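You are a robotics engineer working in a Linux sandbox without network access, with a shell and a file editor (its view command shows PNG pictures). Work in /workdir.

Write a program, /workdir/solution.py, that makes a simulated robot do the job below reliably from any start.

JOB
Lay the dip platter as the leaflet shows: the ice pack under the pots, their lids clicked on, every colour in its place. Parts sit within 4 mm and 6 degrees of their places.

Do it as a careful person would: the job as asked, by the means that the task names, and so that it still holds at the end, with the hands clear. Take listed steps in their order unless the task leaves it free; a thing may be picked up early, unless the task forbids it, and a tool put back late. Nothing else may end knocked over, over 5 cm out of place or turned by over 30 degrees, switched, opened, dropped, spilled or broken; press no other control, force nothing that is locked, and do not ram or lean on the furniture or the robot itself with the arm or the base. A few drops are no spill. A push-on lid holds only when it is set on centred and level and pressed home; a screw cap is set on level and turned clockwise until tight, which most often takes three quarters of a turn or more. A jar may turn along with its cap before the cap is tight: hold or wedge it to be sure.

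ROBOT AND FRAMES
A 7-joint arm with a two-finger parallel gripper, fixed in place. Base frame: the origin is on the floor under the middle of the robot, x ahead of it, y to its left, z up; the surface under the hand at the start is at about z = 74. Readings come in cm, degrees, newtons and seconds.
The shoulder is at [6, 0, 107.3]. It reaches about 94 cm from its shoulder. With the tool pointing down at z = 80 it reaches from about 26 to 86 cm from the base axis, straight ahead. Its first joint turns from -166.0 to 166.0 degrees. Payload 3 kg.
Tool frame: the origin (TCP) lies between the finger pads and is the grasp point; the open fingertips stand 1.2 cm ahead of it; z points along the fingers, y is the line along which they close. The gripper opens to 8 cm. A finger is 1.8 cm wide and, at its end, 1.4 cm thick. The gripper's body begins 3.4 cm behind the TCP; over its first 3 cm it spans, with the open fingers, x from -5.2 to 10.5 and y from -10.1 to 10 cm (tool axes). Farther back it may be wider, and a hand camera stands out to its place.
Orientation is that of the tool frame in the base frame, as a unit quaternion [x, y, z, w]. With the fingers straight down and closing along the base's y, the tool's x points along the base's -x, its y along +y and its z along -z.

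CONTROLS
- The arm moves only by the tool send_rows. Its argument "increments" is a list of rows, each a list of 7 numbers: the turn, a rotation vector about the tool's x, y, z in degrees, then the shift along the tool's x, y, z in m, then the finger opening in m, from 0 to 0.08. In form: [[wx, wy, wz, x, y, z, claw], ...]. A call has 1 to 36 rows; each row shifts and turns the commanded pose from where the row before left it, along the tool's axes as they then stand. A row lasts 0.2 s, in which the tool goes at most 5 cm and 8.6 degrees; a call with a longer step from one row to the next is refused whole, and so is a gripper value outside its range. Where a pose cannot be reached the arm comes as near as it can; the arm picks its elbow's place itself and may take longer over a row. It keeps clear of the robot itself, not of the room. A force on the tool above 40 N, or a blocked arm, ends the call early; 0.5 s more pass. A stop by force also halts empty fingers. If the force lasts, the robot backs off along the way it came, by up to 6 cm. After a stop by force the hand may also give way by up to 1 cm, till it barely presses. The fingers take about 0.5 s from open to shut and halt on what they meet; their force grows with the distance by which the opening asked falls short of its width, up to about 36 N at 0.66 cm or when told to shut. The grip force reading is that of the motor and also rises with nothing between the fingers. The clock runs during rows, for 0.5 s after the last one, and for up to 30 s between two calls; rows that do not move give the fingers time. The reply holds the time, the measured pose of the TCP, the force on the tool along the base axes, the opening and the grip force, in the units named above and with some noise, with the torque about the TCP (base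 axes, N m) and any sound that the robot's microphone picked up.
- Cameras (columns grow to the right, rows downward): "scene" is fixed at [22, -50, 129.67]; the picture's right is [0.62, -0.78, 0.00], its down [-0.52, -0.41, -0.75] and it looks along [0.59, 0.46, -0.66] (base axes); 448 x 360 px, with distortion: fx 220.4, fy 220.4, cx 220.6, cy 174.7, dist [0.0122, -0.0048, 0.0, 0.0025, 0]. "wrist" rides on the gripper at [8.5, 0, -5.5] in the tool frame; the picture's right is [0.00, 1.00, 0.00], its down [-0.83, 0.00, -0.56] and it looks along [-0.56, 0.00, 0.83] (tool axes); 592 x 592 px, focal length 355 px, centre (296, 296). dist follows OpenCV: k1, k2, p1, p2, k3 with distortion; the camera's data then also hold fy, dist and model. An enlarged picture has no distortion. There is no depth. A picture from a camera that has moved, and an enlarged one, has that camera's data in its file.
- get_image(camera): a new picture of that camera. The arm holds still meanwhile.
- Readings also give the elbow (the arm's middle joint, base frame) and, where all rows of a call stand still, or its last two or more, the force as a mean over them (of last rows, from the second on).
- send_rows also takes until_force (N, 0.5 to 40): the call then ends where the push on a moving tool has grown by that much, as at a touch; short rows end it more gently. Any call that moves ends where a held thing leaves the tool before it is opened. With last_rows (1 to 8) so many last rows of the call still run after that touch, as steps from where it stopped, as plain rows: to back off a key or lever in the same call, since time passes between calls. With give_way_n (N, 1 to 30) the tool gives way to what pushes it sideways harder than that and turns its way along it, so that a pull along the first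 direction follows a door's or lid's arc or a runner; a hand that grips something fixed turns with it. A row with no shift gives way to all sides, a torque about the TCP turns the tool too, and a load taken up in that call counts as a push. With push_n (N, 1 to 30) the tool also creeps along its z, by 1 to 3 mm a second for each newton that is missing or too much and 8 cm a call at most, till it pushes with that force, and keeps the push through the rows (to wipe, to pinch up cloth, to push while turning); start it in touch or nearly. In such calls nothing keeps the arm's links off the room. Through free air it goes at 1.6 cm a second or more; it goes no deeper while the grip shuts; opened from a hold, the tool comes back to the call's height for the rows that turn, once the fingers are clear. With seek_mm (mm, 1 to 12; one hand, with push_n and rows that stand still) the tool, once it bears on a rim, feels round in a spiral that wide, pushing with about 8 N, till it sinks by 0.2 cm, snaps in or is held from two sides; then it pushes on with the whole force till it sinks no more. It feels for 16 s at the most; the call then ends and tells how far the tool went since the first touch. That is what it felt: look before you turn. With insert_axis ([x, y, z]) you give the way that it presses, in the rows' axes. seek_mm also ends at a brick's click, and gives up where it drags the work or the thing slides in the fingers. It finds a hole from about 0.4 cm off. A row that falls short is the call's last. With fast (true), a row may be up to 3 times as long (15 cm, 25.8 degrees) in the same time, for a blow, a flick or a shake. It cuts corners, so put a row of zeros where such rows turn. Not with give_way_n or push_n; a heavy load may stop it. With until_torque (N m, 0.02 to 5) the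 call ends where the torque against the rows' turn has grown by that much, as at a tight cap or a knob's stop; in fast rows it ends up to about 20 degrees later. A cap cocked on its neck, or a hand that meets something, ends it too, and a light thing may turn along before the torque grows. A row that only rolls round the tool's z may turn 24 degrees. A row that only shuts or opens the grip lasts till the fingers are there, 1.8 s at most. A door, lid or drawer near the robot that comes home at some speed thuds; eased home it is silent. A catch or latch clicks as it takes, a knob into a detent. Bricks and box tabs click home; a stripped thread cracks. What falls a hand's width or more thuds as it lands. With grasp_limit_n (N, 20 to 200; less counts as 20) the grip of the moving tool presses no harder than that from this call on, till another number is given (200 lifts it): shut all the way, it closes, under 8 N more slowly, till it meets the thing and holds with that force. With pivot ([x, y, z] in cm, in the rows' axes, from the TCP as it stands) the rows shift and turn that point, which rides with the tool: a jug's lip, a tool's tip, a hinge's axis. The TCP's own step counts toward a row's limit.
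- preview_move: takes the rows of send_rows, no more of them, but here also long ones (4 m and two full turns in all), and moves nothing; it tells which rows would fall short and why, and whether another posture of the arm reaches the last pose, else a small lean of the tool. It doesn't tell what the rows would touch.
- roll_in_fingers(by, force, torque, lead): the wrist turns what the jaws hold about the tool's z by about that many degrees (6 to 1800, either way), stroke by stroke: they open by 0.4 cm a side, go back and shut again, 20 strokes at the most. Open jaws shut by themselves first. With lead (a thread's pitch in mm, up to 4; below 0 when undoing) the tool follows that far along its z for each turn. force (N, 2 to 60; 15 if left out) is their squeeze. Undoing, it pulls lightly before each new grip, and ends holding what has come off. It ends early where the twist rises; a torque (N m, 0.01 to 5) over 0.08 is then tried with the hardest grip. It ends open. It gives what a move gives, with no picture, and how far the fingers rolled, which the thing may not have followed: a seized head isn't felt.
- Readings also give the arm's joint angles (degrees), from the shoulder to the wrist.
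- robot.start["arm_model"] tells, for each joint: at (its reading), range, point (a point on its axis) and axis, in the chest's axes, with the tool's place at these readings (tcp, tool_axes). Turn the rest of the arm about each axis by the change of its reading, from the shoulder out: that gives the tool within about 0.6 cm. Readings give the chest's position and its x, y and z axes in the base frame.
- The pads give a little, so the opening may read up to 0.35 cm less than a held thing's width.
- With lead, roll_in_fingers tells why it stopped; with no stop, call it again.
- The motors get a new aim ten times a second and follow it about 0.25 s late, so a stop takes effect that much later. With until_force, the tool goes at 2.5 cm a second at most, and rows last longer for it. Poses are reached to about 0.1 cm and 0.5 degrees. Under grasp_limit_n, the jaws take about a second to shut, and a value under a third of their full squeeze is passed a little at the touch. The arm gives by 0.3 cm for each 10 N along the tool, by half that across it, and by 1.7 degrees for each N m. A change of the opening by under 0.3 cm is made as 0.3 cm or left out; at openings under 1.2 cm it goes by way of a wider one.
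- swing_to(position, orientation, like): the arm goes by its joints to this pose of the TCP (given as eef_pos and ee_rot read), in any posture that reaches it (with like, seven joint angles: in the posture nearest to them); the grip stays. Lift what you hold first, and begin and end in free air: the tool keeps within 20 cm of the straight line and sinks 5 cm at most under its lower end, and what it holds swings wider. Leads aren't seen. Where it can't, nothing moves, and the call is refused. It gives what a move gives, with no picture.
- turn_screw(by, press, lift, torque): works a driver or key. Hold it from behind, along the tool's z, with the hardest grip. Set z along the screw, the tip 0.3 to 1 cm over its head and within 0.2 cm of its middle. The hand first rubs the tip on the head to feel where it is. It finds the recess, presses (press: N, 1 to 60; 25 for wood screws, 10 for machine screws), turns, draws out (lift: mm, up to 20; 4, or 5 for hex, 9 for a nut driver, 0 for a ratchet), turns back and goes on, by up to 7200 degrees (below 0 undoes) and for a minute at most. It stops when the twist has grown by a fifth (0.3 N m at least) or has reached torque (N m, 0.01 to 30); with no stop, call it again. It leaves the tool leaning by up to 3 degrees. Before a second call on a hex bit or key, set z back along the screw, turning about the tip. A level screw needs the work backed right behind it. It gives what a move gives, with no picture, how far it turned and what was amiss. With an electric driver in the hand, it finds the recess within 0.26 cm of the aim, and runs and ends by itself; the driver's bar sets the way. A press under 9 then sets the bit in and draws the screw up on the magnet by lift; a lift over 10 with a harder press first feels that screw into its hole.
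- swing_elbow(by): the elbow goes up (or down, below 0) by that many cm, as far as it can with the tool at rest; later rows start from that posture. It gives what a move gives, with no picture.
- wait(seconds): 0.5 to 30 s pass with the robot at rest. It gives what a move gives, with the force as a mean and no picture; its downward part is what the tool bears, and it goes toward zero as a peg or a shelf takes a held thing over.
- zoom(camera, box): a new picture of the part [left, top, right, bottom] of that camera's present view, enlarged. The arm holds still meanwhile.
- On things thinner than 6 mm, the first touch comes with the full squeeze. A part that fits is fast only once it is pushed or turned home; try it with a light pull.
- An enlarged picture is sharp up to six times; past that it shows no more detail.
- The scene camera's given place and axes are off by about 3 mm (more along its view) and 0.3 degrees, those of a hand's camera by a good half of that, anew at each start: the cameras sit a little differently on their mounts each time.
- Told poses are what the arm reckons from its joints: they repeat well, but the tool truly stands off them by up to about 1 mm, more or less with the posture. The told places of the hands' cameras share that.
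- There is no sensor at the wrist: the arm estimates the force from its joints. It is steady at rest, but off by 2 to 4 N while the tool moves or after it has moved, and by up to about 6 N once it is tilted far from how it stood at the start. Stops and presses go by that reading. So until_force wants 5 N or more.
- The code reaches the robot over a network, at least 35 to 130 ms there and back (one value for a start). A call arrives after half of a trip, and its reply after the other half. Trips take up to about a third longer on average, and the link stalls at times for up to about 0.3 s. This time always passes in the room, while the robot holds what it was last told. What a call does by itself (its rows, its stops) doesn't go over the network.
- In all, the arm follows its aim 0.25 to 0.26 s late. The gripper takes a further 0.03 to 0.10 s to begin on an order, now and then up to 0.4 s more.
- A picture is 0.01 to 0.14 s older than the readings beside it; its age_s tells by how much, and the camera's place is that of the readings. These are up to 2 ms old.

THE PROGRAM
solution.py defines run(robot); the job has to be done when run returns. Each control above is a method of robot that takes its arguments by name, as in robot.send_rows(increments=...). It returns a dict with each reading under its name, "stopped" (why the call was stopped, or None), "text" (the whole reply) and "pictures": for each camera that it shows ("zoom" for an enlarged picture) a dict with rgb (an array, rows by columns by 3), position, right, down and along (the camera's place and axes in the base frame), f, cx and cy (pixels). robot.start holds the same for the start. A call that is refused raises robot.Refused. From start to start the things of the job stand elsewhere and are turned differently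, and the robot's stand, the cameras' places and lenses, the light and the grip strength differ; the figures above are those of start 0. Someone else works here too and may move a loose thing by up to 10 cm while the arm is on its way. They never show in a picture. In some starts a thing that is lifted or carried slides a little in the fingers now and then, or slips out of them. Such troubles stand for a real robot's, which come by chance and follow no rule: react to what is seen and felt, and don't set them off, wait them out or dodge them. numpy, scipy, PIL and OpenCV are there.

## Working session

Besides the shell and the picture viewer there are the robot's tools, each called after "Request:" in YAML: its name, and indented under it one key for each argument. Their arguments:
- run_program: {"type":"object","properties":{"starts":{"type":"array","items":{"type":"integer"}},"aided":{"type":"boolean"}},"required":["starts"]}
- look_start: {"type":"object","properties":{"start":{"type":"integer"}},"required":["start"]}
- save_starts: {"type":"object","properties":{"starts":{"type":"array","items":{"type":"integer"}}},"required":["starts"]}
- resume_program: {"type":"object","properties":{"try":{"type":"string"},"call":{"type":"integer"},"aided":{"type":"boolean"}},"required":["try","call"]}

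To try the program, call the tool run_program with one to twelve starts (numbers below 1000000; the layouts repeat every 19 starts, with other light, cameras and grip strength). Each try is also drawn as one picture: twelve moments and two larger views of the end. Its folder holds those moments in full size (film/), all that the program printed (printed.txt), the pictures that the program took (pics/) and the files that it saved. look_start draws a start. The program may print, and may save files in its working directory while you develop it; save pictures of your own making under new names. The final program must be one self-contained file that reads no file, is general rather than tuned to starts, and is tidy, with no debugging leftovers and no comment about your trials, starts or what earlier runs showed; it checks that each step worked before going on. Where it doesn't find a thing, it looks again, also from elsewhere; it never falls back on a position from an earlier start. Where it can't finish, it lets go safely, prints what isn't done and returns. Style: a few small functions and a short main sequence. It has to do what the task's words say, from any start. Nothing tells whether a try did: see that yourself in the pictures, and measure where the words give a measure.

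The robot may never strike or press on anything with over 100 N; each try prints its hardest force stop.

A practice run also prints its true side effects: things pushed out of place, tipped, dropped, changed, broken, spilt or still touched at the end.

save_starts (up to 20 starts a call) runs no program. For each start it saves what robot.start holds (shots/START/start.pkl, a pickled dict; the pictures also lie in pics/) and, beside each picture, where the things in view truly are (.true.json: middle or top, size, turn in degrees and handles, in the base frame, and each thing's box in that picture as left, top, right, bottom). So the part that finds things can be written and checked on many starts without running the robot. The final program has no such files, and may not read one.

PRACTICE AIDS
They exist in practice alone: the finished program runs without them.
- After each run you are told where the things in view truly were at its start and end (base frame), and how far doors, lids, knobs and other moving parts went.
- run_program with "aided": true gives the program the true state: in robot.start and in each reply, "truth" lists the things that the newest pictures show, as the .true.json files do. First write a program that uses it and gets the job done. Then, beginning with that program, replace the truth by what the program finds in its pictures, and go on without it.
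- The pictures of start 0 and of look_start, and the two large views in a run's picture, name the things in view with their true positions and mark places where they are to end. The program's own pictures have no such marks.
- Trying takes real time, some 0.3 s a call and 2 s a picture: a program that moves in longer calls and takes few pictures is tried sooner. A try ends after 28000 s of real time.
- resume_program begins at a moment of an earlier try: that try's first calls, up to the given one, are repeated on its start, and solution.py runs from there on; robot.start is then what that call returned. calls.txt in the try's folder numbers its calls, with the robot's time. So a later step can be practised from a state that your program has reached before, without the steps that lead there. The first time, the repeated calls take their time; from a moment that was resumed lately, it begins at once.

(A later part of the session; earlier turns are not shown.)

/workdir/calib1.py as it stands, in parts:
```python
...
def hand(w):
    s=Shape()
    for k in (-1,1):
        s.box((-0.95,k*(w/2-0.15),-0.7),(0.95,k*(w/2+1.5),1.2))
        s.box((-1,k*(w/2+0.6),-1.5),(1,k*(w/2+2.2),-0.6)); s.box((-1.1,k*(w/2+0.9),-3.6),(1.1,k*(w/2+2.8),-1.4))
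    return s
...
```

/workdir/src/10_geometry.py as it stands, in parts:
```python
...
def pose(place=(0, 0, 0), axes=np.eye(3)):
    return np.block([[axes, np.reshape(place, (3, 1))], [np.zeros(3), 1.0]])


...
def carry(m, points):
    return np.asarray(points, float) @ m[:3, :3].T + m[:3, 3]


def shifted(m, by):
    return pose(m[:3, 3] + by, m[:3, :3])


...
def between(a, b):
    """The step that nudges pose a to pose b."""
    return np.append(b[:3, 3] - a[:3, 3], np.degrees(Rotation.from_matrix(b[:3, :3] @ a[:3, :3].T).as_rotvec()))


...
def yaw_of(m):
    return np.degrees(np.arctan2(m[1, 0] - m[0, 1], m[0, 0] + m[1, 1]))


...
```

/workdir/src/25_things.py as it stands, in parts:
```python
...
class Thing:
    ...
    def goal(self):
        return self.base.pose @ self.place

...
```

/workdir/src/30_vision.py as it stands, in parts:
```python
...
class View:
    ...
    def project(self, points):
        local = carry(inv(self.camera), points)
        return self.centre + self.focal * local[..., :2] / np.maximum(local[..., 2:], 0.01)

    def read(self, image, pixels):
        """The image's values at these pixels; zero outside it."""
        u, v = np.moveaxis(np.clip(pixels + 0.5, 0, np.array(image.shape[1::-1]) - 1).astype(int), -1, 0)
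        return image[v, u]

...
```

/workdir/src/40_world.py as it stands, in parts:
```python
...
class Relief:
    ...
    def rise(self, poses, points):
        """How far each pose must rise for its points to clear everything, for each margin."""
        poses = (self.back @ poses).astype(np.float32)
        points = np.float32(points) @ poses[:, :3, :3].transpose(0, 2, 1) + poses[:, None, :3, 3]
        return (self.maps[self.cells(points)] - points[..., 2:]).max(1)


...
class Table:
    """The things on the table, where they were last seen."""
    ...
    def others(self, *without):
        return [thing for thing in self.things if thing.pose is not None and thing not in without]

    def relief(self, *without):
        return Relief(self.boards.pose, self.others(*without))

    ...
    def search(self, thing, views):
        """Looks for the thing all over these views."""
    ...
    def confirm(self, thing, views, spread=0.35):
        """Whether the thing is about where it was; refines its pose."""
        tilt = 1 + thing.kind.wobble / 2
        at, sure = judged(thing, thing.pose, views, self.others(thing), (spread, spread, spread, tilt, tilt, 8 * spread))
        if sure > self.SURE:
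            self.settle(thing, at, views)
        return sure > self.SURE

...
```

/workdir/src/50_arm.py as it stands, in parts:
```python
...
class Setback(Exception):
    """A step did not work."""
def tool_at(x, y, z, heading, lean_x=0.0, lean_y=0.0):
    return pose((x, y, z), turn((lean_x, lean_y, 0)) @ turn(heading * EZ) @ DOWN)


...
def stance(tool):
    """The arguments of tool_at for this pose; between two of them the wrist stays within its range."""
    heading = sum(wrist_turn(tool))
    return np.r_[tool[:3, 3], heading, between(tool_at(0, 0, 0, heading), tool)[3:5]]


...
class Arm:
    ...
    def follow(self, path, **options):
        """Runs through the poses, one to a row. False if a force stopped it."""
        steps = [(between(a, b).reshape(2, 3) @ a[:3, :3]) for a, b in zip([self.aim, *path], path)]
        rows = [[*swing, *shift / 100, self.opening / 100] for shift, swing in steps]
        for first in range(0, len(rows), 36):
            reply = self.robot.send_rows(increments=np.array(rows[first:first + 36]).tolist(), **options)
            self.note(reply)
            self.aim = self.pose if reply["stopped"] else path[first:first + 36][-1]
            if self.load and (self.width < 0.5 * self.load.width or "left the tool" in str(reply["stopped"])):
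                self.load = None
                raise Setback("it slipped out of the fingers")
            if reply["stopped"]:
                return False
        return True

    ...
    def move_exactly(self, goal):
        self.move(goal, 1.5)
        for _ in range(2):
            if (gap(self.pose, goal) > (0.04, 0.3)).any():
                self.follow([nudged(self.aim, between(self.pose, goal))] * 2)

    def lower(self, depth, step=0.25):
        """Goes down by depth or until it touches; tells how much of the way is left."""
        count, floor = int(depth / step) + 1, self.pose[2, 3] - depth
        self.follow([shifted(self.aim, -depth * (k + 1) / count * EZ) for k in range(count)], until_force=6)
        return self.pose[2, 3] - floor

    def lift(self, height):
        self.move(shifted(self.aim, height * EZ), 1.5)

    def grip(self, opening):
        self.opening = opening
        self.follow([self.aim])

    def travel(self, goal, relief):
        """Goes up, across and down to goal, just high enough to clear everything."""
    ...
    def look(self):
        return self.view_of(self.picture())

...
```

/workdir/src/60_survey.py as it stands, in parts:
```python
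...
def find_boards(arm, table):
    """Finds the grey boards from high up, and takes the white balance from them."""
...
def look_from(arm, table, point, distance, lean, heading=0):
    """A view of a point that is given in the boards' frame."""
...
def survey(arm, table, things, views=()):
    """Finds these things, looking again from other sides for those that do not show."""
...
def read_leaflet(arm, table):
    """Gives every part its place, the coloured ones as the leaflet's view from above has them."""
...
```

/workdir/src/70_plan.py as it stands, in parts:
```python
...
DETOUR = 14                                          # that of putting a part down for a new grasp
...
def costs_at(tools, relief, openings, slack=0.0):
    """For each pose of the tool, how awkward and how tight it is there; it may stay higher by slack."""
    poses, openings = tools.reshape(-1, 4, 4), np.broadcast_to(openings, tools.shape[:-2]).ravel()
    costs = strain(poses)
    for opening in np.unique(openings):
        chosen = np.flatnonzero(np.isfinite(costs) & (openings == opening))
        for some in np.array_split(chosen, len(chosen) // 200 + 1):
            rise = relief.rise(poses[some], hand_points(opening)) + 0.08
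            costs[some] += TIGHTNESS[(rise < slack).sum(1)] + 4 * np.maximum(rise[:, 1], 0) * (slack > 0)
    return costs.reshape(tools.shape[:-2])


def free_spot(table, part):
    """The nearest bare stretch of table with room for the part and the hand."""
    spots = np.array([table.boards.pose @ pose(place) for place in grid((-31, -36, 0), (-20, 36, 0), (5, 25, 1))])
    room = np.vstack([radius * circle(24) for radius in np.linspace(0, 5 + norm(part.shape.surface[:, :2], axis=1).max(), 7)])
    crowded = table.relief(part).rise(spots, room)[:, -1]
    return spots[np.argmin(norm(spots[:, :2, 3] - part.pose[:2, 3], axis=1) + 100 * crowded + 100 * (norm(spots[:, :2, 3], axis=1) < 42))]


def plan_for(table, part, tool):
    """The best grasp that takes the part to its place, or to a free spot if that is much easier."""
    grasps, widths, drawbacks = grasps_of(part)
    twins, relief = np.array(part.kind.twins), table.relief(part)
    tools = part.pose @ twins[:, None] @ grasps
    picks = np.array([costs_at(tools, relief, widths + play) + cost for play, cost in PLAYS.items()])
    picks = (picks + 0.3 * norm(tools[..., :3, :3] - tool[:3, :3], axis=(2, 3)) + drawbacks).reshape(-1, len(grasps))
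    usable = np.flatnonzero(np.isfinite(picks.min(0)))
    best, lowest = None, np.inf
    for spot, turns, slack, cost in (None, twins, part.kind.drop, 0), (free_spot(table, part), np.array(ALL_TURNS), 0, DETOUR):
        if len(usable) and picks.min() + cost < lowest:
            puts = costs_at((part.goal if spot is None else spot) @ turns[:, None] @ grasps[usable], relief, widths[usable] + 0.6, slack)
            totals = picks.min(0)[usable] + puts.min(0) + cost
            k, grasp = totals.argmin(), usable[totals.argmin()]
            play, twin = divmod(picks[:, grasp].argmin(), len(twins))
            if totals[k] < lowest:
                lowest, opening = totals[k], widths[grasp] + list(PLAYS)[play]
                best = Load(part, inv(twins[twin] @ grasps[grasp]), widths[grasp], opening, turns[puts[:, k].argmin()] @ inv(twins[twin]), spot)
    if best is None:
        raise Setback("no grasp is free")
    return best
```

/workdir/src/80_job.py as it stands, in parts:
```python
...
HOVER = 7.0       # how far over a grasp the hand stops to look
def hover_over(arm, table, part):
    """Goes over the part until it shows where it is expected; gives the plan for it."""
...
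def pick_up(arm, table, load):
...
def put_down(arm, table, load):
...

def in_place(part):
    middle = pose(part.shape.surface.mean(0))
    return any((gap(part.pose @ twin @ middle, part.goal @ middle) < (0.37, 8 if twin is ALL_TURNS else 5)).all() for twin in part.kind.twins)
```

```bash
cd /workdir && python3 - <<'E'
s=open('src/70_plan.py').read()
s=s.replace("+ 4 * np.maximum(rise[:, 1], 0) * (slack > 0)","+ 4 * (rise[:, 1] - slack) * (slack > 0)")
s=s.replace('''    """The nearest bare stretch of table with room for the part and the hand."""
''','''    """The nearest free stand for the part, or else bare stretch of table with room for it and the hand."""
    if part.kind.seats:
        seats = [table.boards.pose @ seat for seat in part.kind.seats]
        return min(seats, key=lambda seat: norm(seat[:2, 3]) + 100 * any(gap(seat, other.pose)[0] < 2 for other in table.others(part)))
''')
s=s.replace("(free_spot(table, part), np.array(ALL_TURNS), 0, DETOUR)","(free_spot(table, part), spot_turns(part), 0, DETOUR)")
s=s.replace('''def plan_for(''','''def spot_turns(part):
    return np.array(part.kind.twins if part.name == "divider" else ALL_TURNS)


def plan_for(''')
s=s.replace("if len(usable) and picks.min() + cost < lowest:","if len(usable) and picks.min() + cost - 4 * slack < lowest:")
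open('src/70_plan.py','w').write(s)
s=open('src/40_world.py').read()
s+='''
    def refresh(self, views):
        """Brings the poses of all the things that these views should show up to date."""
        for thing in self.others(self.boards):
            middle = carry(thing.pose, thing.shape.surface.mean(0))[None]
            pixels = [view.project(middle)[0] for view in views]
            if any(view.read(view.free, pixel) and abs(pixel - view.centre).max() < 230 for view, pixel in zip(views, pixels)):
                self.confirm(thing, views) or thing.name == "ice pack" or self.search(thing, views)
'''
open('src/40_world.py','w').write(s)
s=open('src/80_job.py').read()
a=s.index('def in_place(part):')
s=s[:a]+'''def misplacement(part):
    """How far the part is from its place, in cm and in degrees."""
    middle = pose(part.shape.surface.mean(0))
    if len(part.kind.twins) > 2:
        return gap(part.pose @ middle, part.goal @ middle)[0], np.degrees(norm(part.pose[:3, 2] - part.goal[:3, 2]))
    return min((gap(part.pose @ twin @ middle, part.goal @ middle) for twin in part.kind.twins), key=lambda off: off[1])


def in_place(part):
    far, angle = misplacement(part)
    return far < 0.37 and angle < 5.5


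def press_on(arm, table, lid):
    """Presses the lid with the shut fingertips until it clicks."""
    top = carry(lid.pose, 1.4 * EZ)
    tools = np.array([tool_at(*top + 1.35 * EZ, heading) for heading in range(0, 360, 15)])
    tool = tools[np.argmin(costs_at(tools, table.relief(), 1.0) + 0.3 * norm(tools - arm.pose, axis=(1, 2)))]
    arm.grip(1.0)
    arm.travel(shifted(tool, 2.5 * EZ), table.relief())
    arm.move_exactly(shifted(tool, 0.5 * EZ))
    idle = arm.force[2]
    arm.lower(1.3, 0.2)
    for _ in range(10):
        if "snap" in arm.heard or arm.force[2] - idle > 29:
            break
        arm.follow([shifted(arm.aim, -0.25 * EZ)])
    arm.lift(HOVER)
    if "snap" not in arm.heard:
        raise Setback("it did not click on")


def recover(arm, table, part):
    """Frees the hand and sees where the part and its neighbours are now."""
    if arm.load:
        load = arm.load
        load.spot, turns = free_spot(table, part), spot_turns(part)
        load.twin = turns[np.argmin(costs_at(load.spot @ turns @ inv(load.pose), table.relief(part), load.width + 0.6, 1.0))]
        put_down(arm, table, load)
    arm.grip(min(arm.width + 0.4, 8.0))
    arm.lift(HOVER)
    point = carry(inv(table.boards.pose), part.pose[:3, 3]) * (1, 1, 0) + 2 * EZ
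    arm.opening = 8.0
    views = [look_from(arm, table, point, 26, lean, heading) for lean, heading in ((-10, -40), (-10, 40))]
    if not (table.confirm(part, views) or table.search(part, views)):
        survey(arm, table, [part])
    table.refresh(views)


def try_to_lay(arm, table, part):
    load = hover_over(arm, table, part)
    pick_up(arm, table, load)
    arm.heard = ""
    put_down(arm, table, load)
    if not table.confirm(part, [arm.look()], 0.25):
        raise Setback("it is not where it was put")
    if in_place(part) and part.name == "lid":
        press_on(arm, table, part)
    return in_place(part)


def lay_all(arm, table, parts):
    """Lays the parts of one step; one that gives trouble waits until after the others."""
    waiting = list(parts)
    for _ in range(len(parts) + 7):
        part = waiting.pop(0)
        try:
            done = try_to_lay(arm, table, part)
        except Setback as setback:
            print(f"{part.name}: {setback}")
            recover(arm, table, part)
            done = in_place(part) and part.name != "lid"
        (part.base.riders if done else waiting).append(part)
        if not waiting:
            return
    raise Setback(f"the {waiting[0].name} could not be laid")


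def run(robot):
    arm, table = Arm(robot), Table()
    try:
        views = find_boards(arm, table)
        survey(arm, table, table.things[1:], views[1:2])
        read_leaflet(arm, table)
        for parts in table.parts.values():
            lay_all(arm, table, parts)
        print("The platter is laid.")
    except (Setback, robot.Refused) as setback:
        print(f"Not finished: {setback}.")
'''
open('src/80_job.py','w').write(s)
s=open('src/50_arm.py').read()
s=s.replace("""                self.load = None
                raise""","""                self.load.part.pose, self.load = self.pose @ self.load.pose, None
                raise""")
open('src/50_arm.py','w').write(s)
E
cat > hooks.py <<'E'


# ================= DEV HOOKS =================
import pickle as _pk, time as _tm, traceback as _tb
np.set_printoptions(precision=2, suppress=True, linewidth=200)
_D = dict(n=0, truth=[], arm=None, table=None, t0=_tm.time(), calls=0, clock=0)
_LOG = []
def _log(*a): _LOG.append('%3d c%d t%.0f ' % (_D['n'], _D['calls'], _D['clock']) + ' '.join(str(x) for x in a))
def _tname(t): return {'dip spoon':'spoon','white divider':'divider','clear pot lid':'lid','red pepper bundle':'pepper bundle','white radish bundle':'radish bundle','baby corn bundle':'corn bundle','bamboo platter':'platter'}.get(t['name'], t['name'].replace(' dip', ''))
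_H = {'platter':4.8,'ice pack':1.8,'pot holder':2.8,'lid':1.4,'spoon':11.2,'divider':2.8}
def _err(thing, at=None):
    at = thing.pose if at is None else at
    c = [t for t in _D['truth'] if _tname(t) == thing.name]
    if not c or at is None: return ''
    mid = carry(at, (0, 0, _H.get(thing.name, 5.2 if 'pot' in thing.name else 3.45) / 2)); t = min(c, key=lambda t: norm(mid - t['centre']))
    if norm(mid - t['centre']) > 4: return '(true far %s)' % np.array(t['centre'])
    S = _D['table'].boards.pose
    return 'ERR %s yaw %.1f tilt %.0f/%.0f' % ((mid - t['centre']) @ S[:3, :3], (yaw_of(at) - t['yaw'] - 90 + 90) % 180 - 90, np.degrees(np.arccos(min(1, at[2, 2]))), t['tilt'])
def _st(at): return None if at is None else (inv(_D['table'].boards.pose) @ at)[:3, 3]
class _Robot:
    def __init__(s, r): s.r, s.start, s.Refused = r, r.start, r.Refused
    def __getattr__(s, k):
        def call(**kw):
            rep = getattr(s.r, k)(**kw); _D['calls'] += 1; _D['clock'] = rep.get('clock', _D['clock'])
            if k == 'get_image': _D['truth'] = rep.get('truth', [])
            if rep.get('stopped') or rep.get('heard'): _log('   ', k, str(rep.get('stopped'))[:50], rep.get('heard'), 'F', rep.get('wrist_force'), 'w', rep.get('width'), _st(pose(rep['eef_pos'])) if _D['table'].boards.pose is not None else '')
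            return rep
        return call
def _wrap(owner, name, after=None, before=None):
    f = getattr(owner, name) if owner else globals()[name]
    def g(*a, **k):
        if before: before(*a, **k)
        try: r = f(*a, **k)
        except Setback as e:
            _log('  !!', name, e); raise
        if after: after(r, *a, **k)
        return r
    setattr(owner, name, g) if owner else globals().__setitem__(name, g)
def _pic(r, arm):
    _D['n'] += 1; t = _D['table']
    _pk.dump(dict(pic={k: v for k, v in r.items() if k != 'rgb'}, jpg=cv2.imencode('.png', r['rgb'])[1], fix=arm.camera_fix, mount=arm.mount, gain=arm.gain, width=arm.width, truth=_D['truth'],
                  poses=[x.pose for x in t.things], places=[(x.base and t.things.index(x.base), x.place) for x in t.things], load=arm.load and (t.things.index(arm.load.part), arm.load.pose, arm.load.seen)), open('v%03d.pkl' % _D['n'], 'wb'))
_wrap(Arm, 'picture', _pic)
_wrap(Arm, '__init__', lambda r, a, *k: _D.update(arm=a))
_wrap(Table, '__init__', lambda r, t: _D.update(table=t))
_wrap(None, 'judged', lambda r, *a: _D['js'].append(round(float(r[1]), 2)))
_D['js'] = []
def _js(): j = _D['js'][-8:]; _D['js'] = []; return j
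_wrap(Table, 'search', lambda r, t, th, v: _log('search', th.name, r, _js(), _st(th.pose), _err(th)))
_wrap(Table, 'confirm', lambda r, t, th, *a: _log('confirm', th.name, r, _js(), _st(th.pose), _err(th), 'off %.2f %.1f' % tuple(misplacement(th)) if th.base and misplacement(th)[0] < 3 else ''))
_wrap(None, 'plan_for', lambda r, t, p, tool: _log('plan', p.name, 'PARK' if r.spot is not None else '', 'pick', stance(r.grasp)[3:].round(), 'put', stance(r.target)[3:].round(), 'open %.1f' % r.opening))
_wrap(None, 'in_hand', lambda r, a, t, l, v, s: _log('  inhand q %.2f' % r[1], between(l.pose if l.seen is None else l.seen, r[0]), 'w', a.width, 'nominal', _err(l.part, v.hand.pose @ l.pose)))
_wrap(None, 'aim_again', lambda r, a, t, l: _log('  aim', _err(l.part), '| base', _st(l.part.base.pose), _err(l.part.base)))
_wrap(Arm, 'lower', lambda r, a, *k: _log('  lower', k, 'left %.2f' % r, 'F', a.force))
_wrap(Arm, 'move_exactly', lambda r, a, g: gap(a.pose, g)[0] > 0.06 and _log('  exact', between(g, a.pose)))
for _n in ('pick_up', 'put_down', 'hover_over', 'press_on', 'recover', 'survey'): _wrap(None, _n, None, (lambda n: lambda *a, **k: _log(n))(_n))
_run = run
def run(robot):
    try: _run(_Robot(robot))
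    except Exception: print(_tb.format_exc()[-900:]); _log(_tb.format_exc())
    finally:
        print('pics', _D['n'], 'calls', _D['calls'], 'real %.0f' % (_tm.time() - _D['t0']))
        open('log.txt', 'w').write('\n'.join(_LOG) + '\n')
E
cat > build.sh <<'E'
#!/bin/sh
cd /workdir; cat src/[0-9]*.py > solution.py
[ "$1" = dev ] && cat hooks.py >> solution.py
python3 -c "import ast;ast.parse(open('solution.py').read())" && python3 -m pyflakes solution.py 2>/dev/null; wc -l solution.py
E
chmod +x build.sh; ./build.sh dev; df -h . | tail -1
```

```text
1217 solution.py
/dev/vda        252G  2.2G   80G   3% /
```

Request:
run_program:
  starts: [0]
  aided: true

```text
start 0: the program ran to its end; ended at 1041 s after 664 calls; force stops 0; side effects: none; picture: runs/016_start0/film.png
truly, at the start (base frame, cm): bamboo platter middle [67.8, 5.5, 76.4], turned -90.0 degrees; ice pack middle [66.7, 36.0, 75.7], turned -90.0 degrees; pot holder middle [75.5, 36.0, 77.2], turned -90.0 degrees; blue dip pot middle [75.9, -15.0, 77.4], turned -90.0 degrees; green dip pot middle [75.9, -22.5, 77.4], turned -90.0 degrees; red dip pot middle [79.5, -29.1, 77.4], turned 175.0 degrees; dip spoon middle [76.1, -36.5, 80.4], turned -90.0 degrees; dip spoon middle [68.6, -36.5, 80.4], turned -90.0 degrees; white divider middle [60.5, 42.5, 76.2], turned -90.0 degrees; white divider middle [60.5, 29.5, 76.2], turned -90.0 degrees; white divider middle [56.5, 42.5, 76.2], turned -90.0 degrees; white divider middle [56.5, 29.5, 76.2], turned -90.0 degrees; carrot bundle middle [58.7, -25.0, 76.5], turned -90.0 degrees; cucumber bundle middle [46.6, -31.8, 75.7], turned 118.0 degrees; red pepper bundle middle [58.7, -19.5, 76.5], turned -90.0 degrees; white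 radish bundle middle [58.7, -14.0, 76.5], turned -90.0 degrees
truly, at the end (base frame, cm): bamboo platter middle [67.8, 5.5, 76.4], turned -90.0 degrees; pot holder middle [72.8, 5.5, 79.4], turned -89.0 degrees; blue dip pot middle [73.0, 5.6, 79.2], turned 22.0 degrees; green dip pot middle [72.8, 14.4, 79.2], turned -82.0 degrees; red dip pot middle [73.1, -3.2, 79.2], turned 45.0 degrees; dip spoon middle [72.7, 9.9, 82.2], turned -90.0 degrees; white divider middle [63.2, -2.5, 76.2], turned -180.0 degrees; white divider middle [63.2, 13.4, 76.2], turned -180.0 degrees; white divider middle [63.1, 8.1, 76.2], turned -180.0 degrees; white divider middle [63.1, 2.8, 76.2], turned -180.0 degrees; carrot bundle middle [58.7, -25.0, 76.5], turned -90.0 degrees; cucumber bundle middle [63.3, 10.6, 76.5], turned 90.0 degrees; red pepper bundle middle [58.7, -21.0, 76.6], turned -90.0 degrees; white radish bundle middle [58.7, -16.6, 76.6], turned -90.0 degrees; baby corn bundle middle [63.0, -5.1, 76.6], turned 91.0 degrees; clear pot lid middle [73.0, 5.6, 81.7], turned -93.0 degrees
lid: it does not go in
radish bundle: it slipped out of the fingers
pepper bundle: no grasp is free
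carrot bundle: no grasp is free
corn bundle: no grasp is free
radish bundle: no grasp is free
pepper bundle: no grasp is free
carrot bundle: no grasp is free
radish bundle: no grasp is free
pepper bundle: no grasp is free
carrot bundle: no grasp is free
Not finished: the radish bundle could not be laid.
pics 107 calls 664 real 931
```

```bash
cd /workdir && cut -c1-230 runs/016_start0/log.txt | head -230
```

```text
  3 c10 t18 survey
  7 c27 t42 search platter True [0.61, 0.64, 0.61, 0.64, 0.64, 0.83, 0.82, 0.82] [-0.1  -0.08 -0.01] ERR [ 0.01 -0.07 -0.02] yaw 0.3 tilt 0/0
  7 c27 t42 search leaflet True [0.72, 0.73, 0.7] [15.06 -0.67  0.33] 
  7 c27 t42 search ice pack True [0.85, 0.86, 0.85, 0.84, 0.84] [-1.15 30.43  0.85] ERR [-0.01 -0.06 -0.  ] yaw 0.0 tilt 0/0
  7 c27 t42 search pot holder True [0.87, 0.87, 0.65, 0.43, 0.63, 0.87, 0.49] [ 7.68 30.46  1.81] ERR [ 0.01 -0.   -0.03] yaw -0.0 tilt 0/0
  7 c27 t42 search green pot True [0.64, 0.64, 0.65, 0.61, 0.65] [  7.95 -28.01   0.75] ERR [ 0.03  0.02 -0.  ] yaw 67.4 tilt 0/0
  7 c27 t42 search blue pot True [0.68, 0.68, 0.68, 0.69, 0.69, 0.69, 0.68] [  7.99 -20.5    0.76] ERR [ 0.05  0.03 -0.  ] yaw -21.6 tilt 0/0
  7 c27 t42 search red pot True [0.61, 0.62, 0.66, 0.65, 0.64, 0.66, 0.66] [ 11.52 -34.63   0.73] ERR [ 0.02  0.01 -0.  ] yaw 28.2 tilt 0/0
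  7 c27 t42 search lid True [0.8, 0.82, 0.81, 0.8] [ -0.43 -28.02   0.75] 
  7 c27 t42 search lid True [0.78, 0.77, 0.72] [ -0.35 -20.51   0.76] 
  7 c27 t42 search lid True [0.81, 0.8, 0.8] [ -0.42 -35.47   0.74] 
  7 c27 t42 search spoon True [0.72, 0.72, 0.74] [  0.59 -41.97   0.73] ERR [ 0.    0.05 -0.  ] yaw 1.2 tilt 0/0
  7 c27 t42 search spoon True [0.63, 0.66, 0.66, 0.67] [  8.14 -41.99   0.72] ERR [ 0.05  0.04 -0.  ] yaw 14.2 tilt 0/0
  7 c27 t42 search divider True [0.8, 0.84, 0.81, 0.7, 0.84] [-7.35 36.94  0.87] ERR [-0.02 -0.07 -0.  ] yaw -0.2 tilt 0/0
  7 c27 t42 search divider True [0.81, 0.81, 0.77, 0.8] [-11.35  23.97   0.85] ERR [ 0.   -0.05 -0.  ] yaw 0.2 tilt 0/0
  7 c27 t42 search divider True [0.78, 0.66, 0.79] [-11.35  36.94   0.87] ERR [-0.03 -0.08 -0.  ] yaw -0.6 tilt 0/0
  7 c27 t42 search divider True [0.82, 0.83, 0.74, 0.81] [-7.34 23.96  0.84] ERR [ 0.01 -0.05 -0.  ] yaw -0.1 tilt 0/0
  7 c27 t42 search carrot bundle True [0.7, 0.71, 0.68, 0.71, 0.7] [ -9.31 -30.52   0.76] ERR [-0.02 -0.03  0.02] yaw 0.6 tilt 0/0
  7 c27 t42 search cucumber bundle True [0.65, 0.67, 0.67, 0.65] [-21.26 -37.33  -0.04] ERR [ 0.14 -0.07  0.02] yaw 0.5 tilt 0/0
  7 c27 t42 search pepper bundle True [0.71, 0.66, 0.71, 0.69] [ -9.35 -25.04   0.77] ERR [-0.08 -0.04  0.02] yaw 0.3 tilt 0/0
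  7 c27 t42 search radish bundle True [0.7, 0.69, 0.69, 0.53, 0.7, 0.69] [ -9.19 -19.53   0.77] ERR [ 0.07 -0.04  0.02] yaw 0.2 tilt 0/0
  7 c27 t42 search corn bundle True [0.54, 0.57, 0.52, 0.57, 0.53, 0.56, 0.54] [-11.85 -41.21   0.74] 
  8 c31 t78 confirm leaflet True [0.65, 0.65] [15.11 -0.72  0.14]  
  8 c31 t78 hover_over
  8 c31 t78 plan ice pack  pick [90.  0. -0.] put [90.  0. -0.] open 6.0
  9 c35 t85 confirm ice pack True [0.86, 0.87, 0.85, 0.83] [-1.11 30.69  0.85] ERR [0.03 0.2  0.  ] yaw 0.1 tilt 0/0 
  9 c35 t85 plan ice pack  pick [90. -0.  0.] put [90.  0. -0.] open 6.0
  9 c35 t85 pick_up
  9 c38 t89   exact [ 0.04  0.01 -0.06 -0.16  0.16  0.04]
  9 c39 t92   lower (3.0, 0.4) left 0.03 F [-0.5 -0.1 -0.4]
 10 c42 t94   inhand q 0.82 [ 0.   -0.01 -0.01  0.16  0.04 -0.05] w 5.59 nominal ERR [-0.03  0.31 -0.02] yaw 0.1 tilt 0/0
 10 c42 t94   inhand q 0.82 [-0.   -0.   -0.    0.02 -0.03  0.  ] w 5.59 nominal ERR [-0.02  0.31 -0.01] yaw 0.1 tilt 0/0
 10 c43 t96 put_down
 11 c47 t102   inhand q 0.79 [ 0.    0.    0.04 -0.03  0.05  0.09] w 5.59 nominal ERR [-0.    0.29 -0.02] yaw 0.1 tilt 0/0
 11 c47 t102   aim ERR [-0.    0.29 -0.02] yaw 0.1 tilt 0/0 | base [-0.01  0.   -0.01] ERR [ 0.1   0.02 -0.02] yaw 0.2 tilt 0/0
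 11 c50 t105   exact [ 0.03  0.05 -0.07 -0.04  0.16 -0.06]
 11 c51 t107   lower (np.float64(1.6),) left 0.07 F [-0.8  0.  -0.8]
 12 c55 t112 confirm ice pack True [0.8, 0.8, 0.7, 0.78] [ 4.72 -0.03  0.78] ERR [ 0.03  0.09 -0.02] yaw -0.4 tilt 0/0 off 0.27 0.4
 12 c55 t112 hover_over
 12 c55 t112 plan pot holder  pick [30. -0. -0.] put [30.  0. -0.] open 2.9
 13 c59 t120 confirm pot holder True [0.89, 0.89, 0.35] [ 7.7  30.5   1.84] ERR [ 0.03  0.03 -0.01] yaw 0.2 tilt 0/0 
 13 c59 t120 plan pot holder  pick [30.  0. -0.] put [30.  0. -0.] open 2.9
 13 c59 t120 pick_up
 13 c62 t124   exact [ 0.01 -0.02 -0.07  0.1  -0.22 -0.17]
 13 c63 t126   lower (3.0, 0.4) left 0.06 F [ 0.1 -0.4 -1.6]
 14 c66 t128   inhand q 0.79 [ 0.02  0.01 -0.02  0.08 -0.04 -0.45] w 1.74 nominal ERR [ 0.07  0.05 -0.03] yaw -0.1 tilt 0/0
 14 c66 t128   inhand q 0.79 [ 0.01 -0.   -0.01 -0.01  0.01 -0.01] w 1.74 nominal ERR [ 0.04  0.04 -0.01] yaw 0.4 tilt 0/0
 14 c67 t130 put_down
 15 c71 t135   inhand q 0.69 [ 0.    0.    0.01  0.05  0.06 -0.13] w 1.74 nominal ERR [0.05 0.05 0.02] yaw 0.0 tilt 0/1
 15 c71 t135   aim ERR [0.05 0.05 0.02] yaw 0.0 tilt 0/1 | base [-0.08 -0.02 -0.02] ERR [ 0.04 -0.01 -0.02] yaw 0.4 tilt 0/0
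 15 c74 t140   lower (1.6,) left 0.17 F [ 1.8 -0.4  0.1]
 16 c78 t145 confirm pot holder True [0.86, 0.86, 0.85] [4.91 0.04 3.98] ERR [ 0.02 -0.03 -0.02] yaw -0.2 tilt 0/0 off 0.05 0.5
 16 c78 t145 hover_over
 16 c78 t145 plan red pot  pick [-52.  -6.  -5.] put [-59.  -6.  -4.] open 5.9
 17 c82 t153 confirm red pot True [0.65, 0.65, 0.63] [ 11.46 -34.66   0.73] ERR [-0.04 -0.01 -0.  ] yaw 28.2 tilt 0/0 
 17 c82 t153 plan red pot  pick [-52.  -6.  -5.] put [-59.  -6.  -4.] open 5.9
 17 c82 t153 pick_up
 17 c85 t158   exact [-0.04 -0.03  0.1  -0.05  0.01 -0.01]
 17 c86 t160   lower (3.0, 0.4) left 0.03 F [ 0.   0.1 -0.5]
 18 c89 t162   inhand q 0.48 [-0.1   0.04 -0.03 -0.5  -0.43  0.02] w 4.8 nominal ERR [-0.03 -0.09 -0.04] yaw 28.6 tilt 0/1
 18 c89 t162   inhand q 0.52 [ 0.09  0.03 -0.04 -0.32  0.28  0.01] w 4.8 nominal ERR [ 0.03 -0.14  0.  ] yaw 28.6 tilt 1/1
 18 c90 t164 put_down
 19 c94 t169   inhand q 0.58 [-0.09  0.03  0.03 -0.28 -0.37  0.01] w 4.8 nominal ERR [-0.05 -0.14 -0.09] yaw 28.9 tilt 0/1
 19 c94 t169   aim ERR [-0.   -0.2  -0.11] yaw 28.9 tilt 0/1 | base [ 4.8  -0.02  3.98] ERR [-0.09 -0.09 -0.02] yaw -0.2 tilt 0/0
 19 c97 t173   exact [-0.03 -0.09 -0.03  0.02  0.03 -0.36]
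 19 c98 t176   lower (2.6,) left 0.16 F [ 0.7 -1.3 -1.7]
 20 c102 t180 confirm red pot True [0.71, 0.72, 0.72] [ 4.69 -8.71  2.57] ERR [-0.08 -0.08 -0.02] yaw 28.8 tilt 0/0 off 0.45 0.0
 20 c102 t180 hover_over
 20 c102 t180 plan blue pot  pick [-52.  -0.   0.] put [61. -0. -0.] open 5.9
 21 c106 t187 confirm blue pot True [0.81, 0.8, 0.8] [  7.89 -20.52   0.76] ERR [-0.05  0.01 -0.  ] yaw -21.6 tilt 0/0 
 21 c106 t187 plan blue pot  pick [-52.   0.   0.] put [61. -0. -0.] open 5.9
 21 c106 t187 pick_up
 21 c110 t195   lower (3.0, 0.4) left 0.00 F [ 0.4 -1.  -0.9]
 22 c113 t197   inhand q 0.64 [ 0.01  0.03 -0.01 -0.36 -0.15 -0.  ] w 4.77 nominal ERR [-0.07 -0.02 -0.03] yaw -21.4 tilt 1/0
 22 c113 t197   inhand q 0.65 [ 0.03  0.   -0.01 -0.01  0.13  0.  ] w 4.77 nominal ERR [-0.07 -0.   -0.02] yaw -21.4 tilt 1/0
 22 c114 t199 put_down
 23 c119 t208   inhand q 0.66 [-0.08 -0.    0.02  0.02 -0.46  0.  ] w 4.77 nominal ERR [-0.01  0.07  0.03] yaw -21.4 tilt 0/0
 23 c119 t208   aim ERR [0.02 0.12 0.01] yaw -21.4 tilt 0/0 | base [4.9  0.09 3.98] ERR [ 0.11  0.02 -0.02] yaw -0.3 tilt 0/0
 23 c123 t215     send_rows stopped in row 11: the force on the tool changed b None F [-1.2, -0.8, -0.5] w 4.77 [4.94 0.07 7.04]
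 23 c123 t215   lower (2.6,) left 0.13 F [-1.2 -0.8 -0.5]
 24 c127 t219 confirm blue pot True [0.72, 0.72, 0.71] [4.93 0.09 2.58] ERR [ 0.05  0.01 -0.02] yaw -21.3 tilt 0/0 off 0.17 0.0
 24 c127 t219 hover_over
 24 c127 t219 plan green pot  pick [52. -0.  0.] put [61. -0. -0.] open 5.9
 25 c131 t226 confirm green pot True [0.74, 0.72, 0.74] [  7.97 -27.99   0.75] ERR [ 0.05  0.04 -0.  ] yaw 67.4 tilt 0/0 
 25 c131 t226 plan green pot  pick [52. -0. -0.] put [61. -0. -0.] open 5.9
 25 c131 t226 pick_up
 25 c134 t232   exact [ 0.09 -0.   -0.01 -0.15  0.31  0.39]
 25 c135 t234   lower (3.0, 0.4) left 0.09 F [ 0.4 -1.7  0. ]
 26 c138 t237   inhand q 0.57 [-0.02  0.01 -0.02 -0.15 -0.8  -0.  ] w 4.75 nominal ERR [ 0.09  0.05 -0.01] yaw 67.8 tilt 0/0
 26 c138 t237   inhand q 0.58 [ 0.01 -0.   -0.01 -0.01 -0.01 -0.  ] w 4.75 nominal ERR [0.08 0.04 0.  ] yaw 67.8 tilt 0/0
 26 c139 t238 put_down
 27 c144 t246   inhand q 0.60 [-0.05 -0.    0.02  0.03 -0.19 -0.  ] w 4.75 nominal ERR [-0.01  0.1   0.03] yaw 67.6 tilt 0/1
 27 c144 t246   aim ERR [-0.01  0.1   0.03] yaw 67.6 tilt 0/1 | base [4.91 0.11 3.98] ERR [ 0.12  0.04 -0.02] yaw -0.4 tilt 0/0
 27 c147 t249   exact [-0.06 -0.03 -0.04  0.24 -0.04 -0.05]
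 27 c148 t252   lower (2.6,) left 0.18 F [-1.1 -1.8  0.8]
 28 c152 t257 confirm green pot True [0.72, 0.72, 0.72] [4.79 8.86 2.6 ] ERR [-0.02 -0.02 -0.02] yaw 67.6 tilt 0/0 off 0.17 0.0
 28 c152 t257 hover_over
 28 c152 t257 plan red pot  pick [61. -0. -0.] put [-59.  -0.  -0.] open 5.9
 29 c156 t264 confirm red pot True [0.72, 0.73, 0.71] [ 4.8  -8.64  2.57] ERR [ 0.04 -0.01 -0.02] yaw 28.8 tilt 0/0 off 0.40 0.0
 29 c156 t264 plan red pot  pick [61. -0. -0.] put [-59.  -0.  -0.] open 5.9
 29 c156 t264 pick_up
 29 c159 t269   exact [ 0.03  0.05 -0.04  0.2   0.12 -0.1 ]
 29 c160 t272   lower (3.0, 0.4) left 0.05 F [ 0.  -0.6 -0.4]
 30 c163 t274   inhand q 0.53 [ 0.05 -0.04 -0.03  0.41 -0.29 -0.  ] w 4.75 nominal ERR [ 0.03  0.14 -0.06] yaw 29.8 tilt 0/0
 30 c163 t274   inhand q 0.55 [ 0.04 -0.   -0.02 -0.01  0.11 -0.  ] w 4.75 nominal ERR [ 0.01  0.08 -0.02] yaw 29.8 tilt 0/0
 30 c164 t276 put_down
 31 c168 t284   inhand q 0.64 [-0.09  0.01  0.02  0.01 -0.45  0.  ] w 4.75 nominal ERR [-0.04 -0.03 -0.01] yaw 29.6 tilt 0/0
 31 c168 t284   aim ERR [ 0.   -0.08 -0.04] yaw 29.6 tilt 1/0 | base [ 4.76 -0.02  3.98] ERR [-0.03 -0.09 -0.02] yaw -0.3 tilt 0/0
 31 c171 t288   exact [ 0.05  0.06 -0.01  0.03  0.14 -0.07]
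 31 c172 t291   lower (2.6,) left 0.12 F [ 0.4 -0.3  1.1]
 32 c176 t295 confirm red pot True [0.7, 0.7, 0.69] [ 4.87 -8.74  2.57] ERR [-0.   -0.01 -0.01] yaw 29.7 tilt 0/0 off 0.04 0.0
 32 c176 t295 hover_over
 32 c176 t295 plan lid  pick [-43.   0.   0.] put [ 1. -0.  0.] open 6.6
 33 c181 t304 confirm lid True [0.8, 0.81, 0.79] [ -0.46 -27.98   0.75]  
 33 c181 t304 plan lid  pick [-43.  -0.  -0.] put [ 1. -0.  0.] open 6.6
 33 c181 t304 pick_up
 33 c185 t312   lower (3.0, 0.4) left 0.04 F [0.4 0.2 0.1]
 34 c188 t315   inhand q 0.82 [ 0.06 -0.01  0.01 -0.23  0.12 -0.  ] w 5.46 nominal 
 34 c188 t315   inhand q 0.83 [-0.    0.    0.   -0.11 -0.01 -0.  ] w 5.46 nominal 
 34 c189 t316 put_down
 35 c193 t322   inhand q 0.76 [-0.    0.    0.02 -0.1   0.01 -0.  ] w 5.46 nominal 
 35 c193 t322   aim  | base [ 4.92 -8.72  2.57] ERR [ 0.06  0.01 -0.01] yaw 29.7 tilt 0/0
 35 c197 t327   lower (1.7000000000000002,) left 0.18 F [-1.1 -0.1  3.3]
 36 c201 t332 confirm lid True [0.74, 0.73, 0.67] [ 5.05 -8.75  7.02]  off 0.10 0.0
 36 c201 t332 press_on
 36 c207 t340   exact [ 0.03 -0.03  0.07  0.23 -0.11  0.  ]
 36 c208 t342     send_rows stopped in row 6: the force on the tool changed by None F [-0.1, -0.1, -0.1] w 0.9 [ 5.12 -8.81  9.7 ]
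 36 c208 t342   lower (1.3, 0.2) left 0.66 F [-0.1 -0.1 -0.1]
 36 c212 t345     send_rows None snap F [-3.7, 0.0, 15.5] w 0.9 [ 5.14 -8.81  9.55]
 36 c213 t347 hover_over
 36 c213 t347 plan lid  pick [31.  0. -0.] put [ 1. -0. -0.] open 6.6
 37 c218 t356 confirm lid True [0.78, 0.79, 0.77] [ -0.39 -20.51   0.77]  
 37 c218 t356 plan lid  pick [31.  0. -0.] put [ 1. -0. -0.] open 6.6
 37 c218 t356 pick_up
 37 c221 t362   exact [ 0.03  0.09 -0.08 -0.5   0.1   0.34]
 37 c222 t364   lower (3.0, 0.4) left 0.10 F [ 0.  -0.9 -0.3]
 38 c225 t366   inhand q 0.82 [ 0.06 -0.    0.   -0.29 -0.32 -0.  ] w 5.41 nominal 
 38 c225 t366   inhand q 0.83 [ 0.   -0.   -0.   -0.04 -0.01 -0.  ] w 5.41 nominal 
 38 c226 t368 put_down
 39 c230 t373   inhand q 0.76 [-0.01 -0.    0.01  0.14  0.1   0.  ] w 5.41 nominal 
 39 c230 t373   aim  | base [4.93 0.04 2.58] ERR [ 0.04 -0.03 -0.01] yaw -21.3 tilt 0/0
 39 c234 t379     send_rows stopped in row 7: the force on the tool changed by None F [0.1, -0.8, -0.4] w 5.41 [5.04 0.05 8.82]
 39 c234 t379   lower (1.7000000000000002,) left 0.52 F [ 0.1 -0.8 -0.4]
 40 c239 t384   inhand q 0.75 [ 0.03 -0.    0.02 -0.06  3.39 -0.  ] w 5.41 nominal 
 40 c239 t384   aim  | base [4.99 0.05 2.58] ERR [ 0.   -0.02 -0.01] yaw -21.3 tilt 0/0
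 40 c242 t388   exact [ 0.05  0.05  0.03 -0.   -0.36 -0.17]
 40 c243 t390     send_rows stopped in row 7: the force on the tool changed by None F [0.3, -1.6, -0.6] w 5.41 [5.09 0.1  9.06]
 40 c243 t390   lower (1.7000000000000002,) left 0.70 F [ 0.3 -1.6 -0.6]
 41 c248 t394   inhand q 0.73 [ 0.    0.   -0.   -0.14  0.29  0.  ] w 5.41 nominal 
 41 c248 t394   aim  | base [4.98 0.06 2.58] ERR [-0.01 -0.01 -0.01] yaw -21.3 tilt 0/0
 41 c251 t398   exact [-0.03 -0.01  0.07  0.34 -0.02 -0.16]
 41 c252 t400     send_rows stopped in row 7: the force on the tool changed by None F [1.5, 0.3, 0.4] w 5.41 [5.08 0.   9.02]
 41 c252 t400   lower (1.7000000000000002,) left 0.62 F [1.5 0.3 0.4]
 42 c257 t405   inhand q 0.73 [ 0.01 -0.   -0.01 -0.03  0.25  0.  ] w 5.41 nominal 
 42 c257 t405   aim  | base [5.   0.04 2.58] ERR [ 0.01 -0.03 -0.01] yaw -21.3 tilt 0/0
 42 c261 t411     send_rows stopped in row 7: the force on the tool changed by None F [-0.6, -0.3, -1.2] w 5.41 [5.09 0.06 8.82]
 42 c261 t411   lower (1.7000000000000002,) left 0.46 F [-0.6 -0.3 -1.2]
 42 c262 t412   !! put_down it does not go in
 42 c262 t412 recover
 42 c262 t412 put_down
 43 c267 t419   inhand q 0.80 [ 0.05  0.01 -0.02 -0.37  3.85  0.01] w 5.41 nominal 
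 43 c267 t419   aim  | base [5.   0.04 2.58] ERR [ 0.01 -0.03 -0.01] yaw -21.3 tilt 0/0
 43 c270 t423   exact [ 0.03  0.08  0.02  0.14 -0.02 -0.27]
 43 c271 t425     send_rows stopped in row 7: the force on the tool changed by None F [-1.0, 0.0, -0.5] w 5.39 [-19.99   0.     1.43]
 43 c271 t425   lower (np.float64(1.6),) left -0.00 F [-1.   0.  -0.5]
 45 c283 t444 confirm lid True [0.74, 0.73, 0.74] [-19.92  -0.06   0.02]  
 45 c283 t444 confirm pot holder True [0.79, 0.78, 0.7] [4.93 0.04 3.98] ERR [ 0.04 -0.03 -0.02] yaw -0.8 tilt 0/0 off 0.05 0.2
 45 c283 t444 confirm lid True [0.74, 0.73, 0.75] [-19.92  -0.06   0.02]  
 45 c283 t444 confirm divider True [0.77, 0.77, 0.77, 0.77] [-11.37  24.03   0.83] ERR [-0.02  0.01 -0.02] yaw -0.2 tilt 0/0 
 45 c283 t444 confirm divider True [0.73, 0.73, 0.73, 0.72] [-7.38 24.    0.85] ERR [-0.03 -0.01 -0.  ] yaw -0.1 tilt 0/0 
 45 c283 t444 confirm pepper bundle True [0.77, 0.77, 0.75, 0.74] [ -9.38 -25.01   0.77] ERR [-0.11 -0.02  0.02] yaw 0.7 tilt 0/0 
 45 c283 t444 confirm radish bundle True [0.68, 0.69, 0.64, 0.63] [ -9.28 -19.52   0.78] ERR [-0.02 -0.03  0.02] yaw 0.6 tilt 0/0 
 45 c283 t444 hover_over
 45 c283 t444 plan lid  pick [-28.  -3.  -7.] put [45.  5. -5.] open 6.6
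 46 c287 t454 confirm lid True [0.8, 0.8, 0.77] [ -0.48 -35.51   0.74]  
 46 c287 t454 plan lid  pick [-28.  -3.  -7.] put [45.  5. -5.] open 6.6
 46 c287 t454 pick_up
 46 c291 t462   lower (3.0, 0.4) left 0.02 F [-0.9 -1.2 -0.1]
 47 c294 t465   inhand q 0.83 [ 0.05 -0.01 -0.    0.1  -0.05 -0.  ] w 5.43 nominal 
 47 c294 t465   inhand q 0.83 [ 0.01 -0.   -0.01  0.04  0.02 -0.  ] w 5.43 nominal 
 47 c295 t466 put_down
 48 c299 t473   inhand q 0.74 [-0.01  0.01  0.02 -0.21  0.11  0.01] w 5.43 nominal 
 48 c299 t473   aim  | base [4.8  8.86 2.6 ] ERR [-0.01 -0.02 -0.02] yaw 67.2 tilt 0/0
 48 c302 t477   exact [-0.06 -0.06 -0.01  0.06  0.23 -0.04]
 48 c303 t479   lower (1.7000000000000002,) left 0.17 F [-0.3 -1.5  1.3]
 49 c307 t484 confirm lid True [0.75, 0.75, 0.68] [4.83 8.85 7.05]  off 0.04 0.0
 49 c307 t484 press_on
 49 c314 t494     send_rows stopped in row 6: the force on the tool changed by None F [0.2, 0.2, 1.2] w 0.95 [4.97 8.87 9.74]
 49 c314 t494   lower (1.3, 0.2) left 0.71 F [0.2 0.2 1.2]
 49 c318 t497     send_rows None snap F [-2.5, -2.0, 15.2] w 0.95 [4.94 8.9  9.58]
 49 c319 t500 hover_over
 49 c319 t500 plan lid  pick [15. -0. -0.] put [45.  0.  0.] open 6.6
 50 c324 t508 confirm lid True [0.83, 0.83, 0.81] [-19.94  -0.05   0.02]  
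 50 c324 t508 plan lid  pick [15.  0. -0.] put [45.  0.  0.] open 6.6
 50 c324 t508 pick_up
 50 c328 t517   lower (3.0, 0.4) left 0.11 F [-0.2 -0.4  0. ]
 51 c331 t519   inhand q 0.82 [ 0.02 -0.02 -0.01  0.32 -0.09  0.  ] w 5.48 nominal 
 51 c331 t519   inhand q 0.82 [ 0.02 -0.   -0.02  0.01  0.08  0.  ] w 5.48 nominal 
 51 c332 t521 put_down
 52 c336 t526   inhand q 0.76 [-0.01  0.    0.02 -0.1   0.17  0.  ] w 5.48 nominal 
 52 c336 t526   aim  | base [5.06 0.1  2.58] ERR [-0.03  0.03 -0.01] yaw -21.8 tilt 0/0
 52 c340 t532   lower (1.7000000000000002,) left 0.16 F [-1.  -0.5  2.6]
 53 c344 t537 confirm lid True [0.73, 0.73, 0.63] [5.2  0.13 7.04]  off 0.20 0.0
 53 c344 t537 press_on
 53 c350 t545   exact [ 0.02 -0.03  0.05 -0.01  0.11 -0.18]
 53 c351 t546     send_rows stopped in row 6: the force on the tool changed by None F [-0.9, -1.4, 0.5] w 0.99 [5.24 0.1  9.71]
 53 c351 t546   lower (1.3, 0.2) left 0.67 F [-0.9 -1.4  0.5]
 53 c356 t550     send_rows None snap F [-7.3, -2.6, 21.3] w 0.99 [5.3  0.13 9.57]
 53 c357 t553 hover_over
 53 c357 t553 plan spoon  pick [-89.  -0.  -0.] put [-90.   0.   0.] open 1.8
 54 c361 t560 confirm spoon True [0.74, 0.74, 0.71] [  0.49 -41.88   0.73] ERR [-0.1   0.14 -0.  ] yaw 1.6 tilt 0/0 
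 54 c361 t560 plan spoon  pick [-88.   0.  -0.] put [-90.   0.   0.] open 1.8
 54 c361 t560 pick_up
 54 c364 t565   exact [ 0.02  0.   -0.06  0.49 -0.15 -0.03]
 54 c365 t567   lower (3.0, 0.4) left 0.12 F [-0.5 -0.7 -0.3]
 55 c368 t569   inhand q 0.64 [-0.01  0.   -0.   -0.23 -0.07 -0.22] w 0.7 nominal ERR [-0.04  0.18  0.01] yaw -0.5 tilt 1/0
 55 c368 t569   inhand q 0.65 [-0.   -0.01  0.02  0.   -0.38 -0.16] w 0.7 nominal ERR [-0.06  0.17  0.01] yaw -0.3 tilt 1/0
 55 c369 t571 put_down
 56 c373 t578   inhand q 0.75 [-0.42 -0.01  0.03  0.06 -2.29 -0.11] w 0.7 nominal ERR [-0.06  0.26  0.07] yaw 0.5 tilt 0/1
 56 c373 t578   aim ERR [-0.06  0.06  0.04] yaw 0.6 tilt 2/1 | base [4.95 0.   3.98] ERR [-0.14 -0.06 -0.02] yaw 0.3 tilt 0/0
 56 c376 t582   exact [-0.01  0.02  0.1  -0.    0.39  0.06]
 56 c377 t586   lower (4.999999999999999,) left 0.02 F [-0.8  0.3  2.7]
 57 c381 t591 confirm spoon True [0.67, 0.68, 0.65] [4.72 4.41 2.59] ERR [-0.08  0.03 -0.01] yaw 1.2 tilt 0/0 off 0.22 0.9
 57 c381 t591 hover_over
 57 c381 t591 plan spoon  pick [-76.  -7.  -2.] put [-90.  -7.  -0.] open 1.8
 58 c385 t598 confirm spoon True [0.61, 0.61, 0.61] [  7.95 -41.81   0.72] ERR [-0.14  0.22 -0.  ] yaw 17.2 tilt 0/0 
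 58 c385 t598 plan spoon  pick [-73.  -7.  -2.] put [-90.  -7.  -0.] open 1.8
 58 c385 t598 pick_up
 58 c388 t602   exact [ 0.03 -0.01  0.06  0.05 -0.09  0.02]
 58 c389 t604   lower (3.0, 0.4) left -0.01 F [-0.3  0.2  0. ]
```

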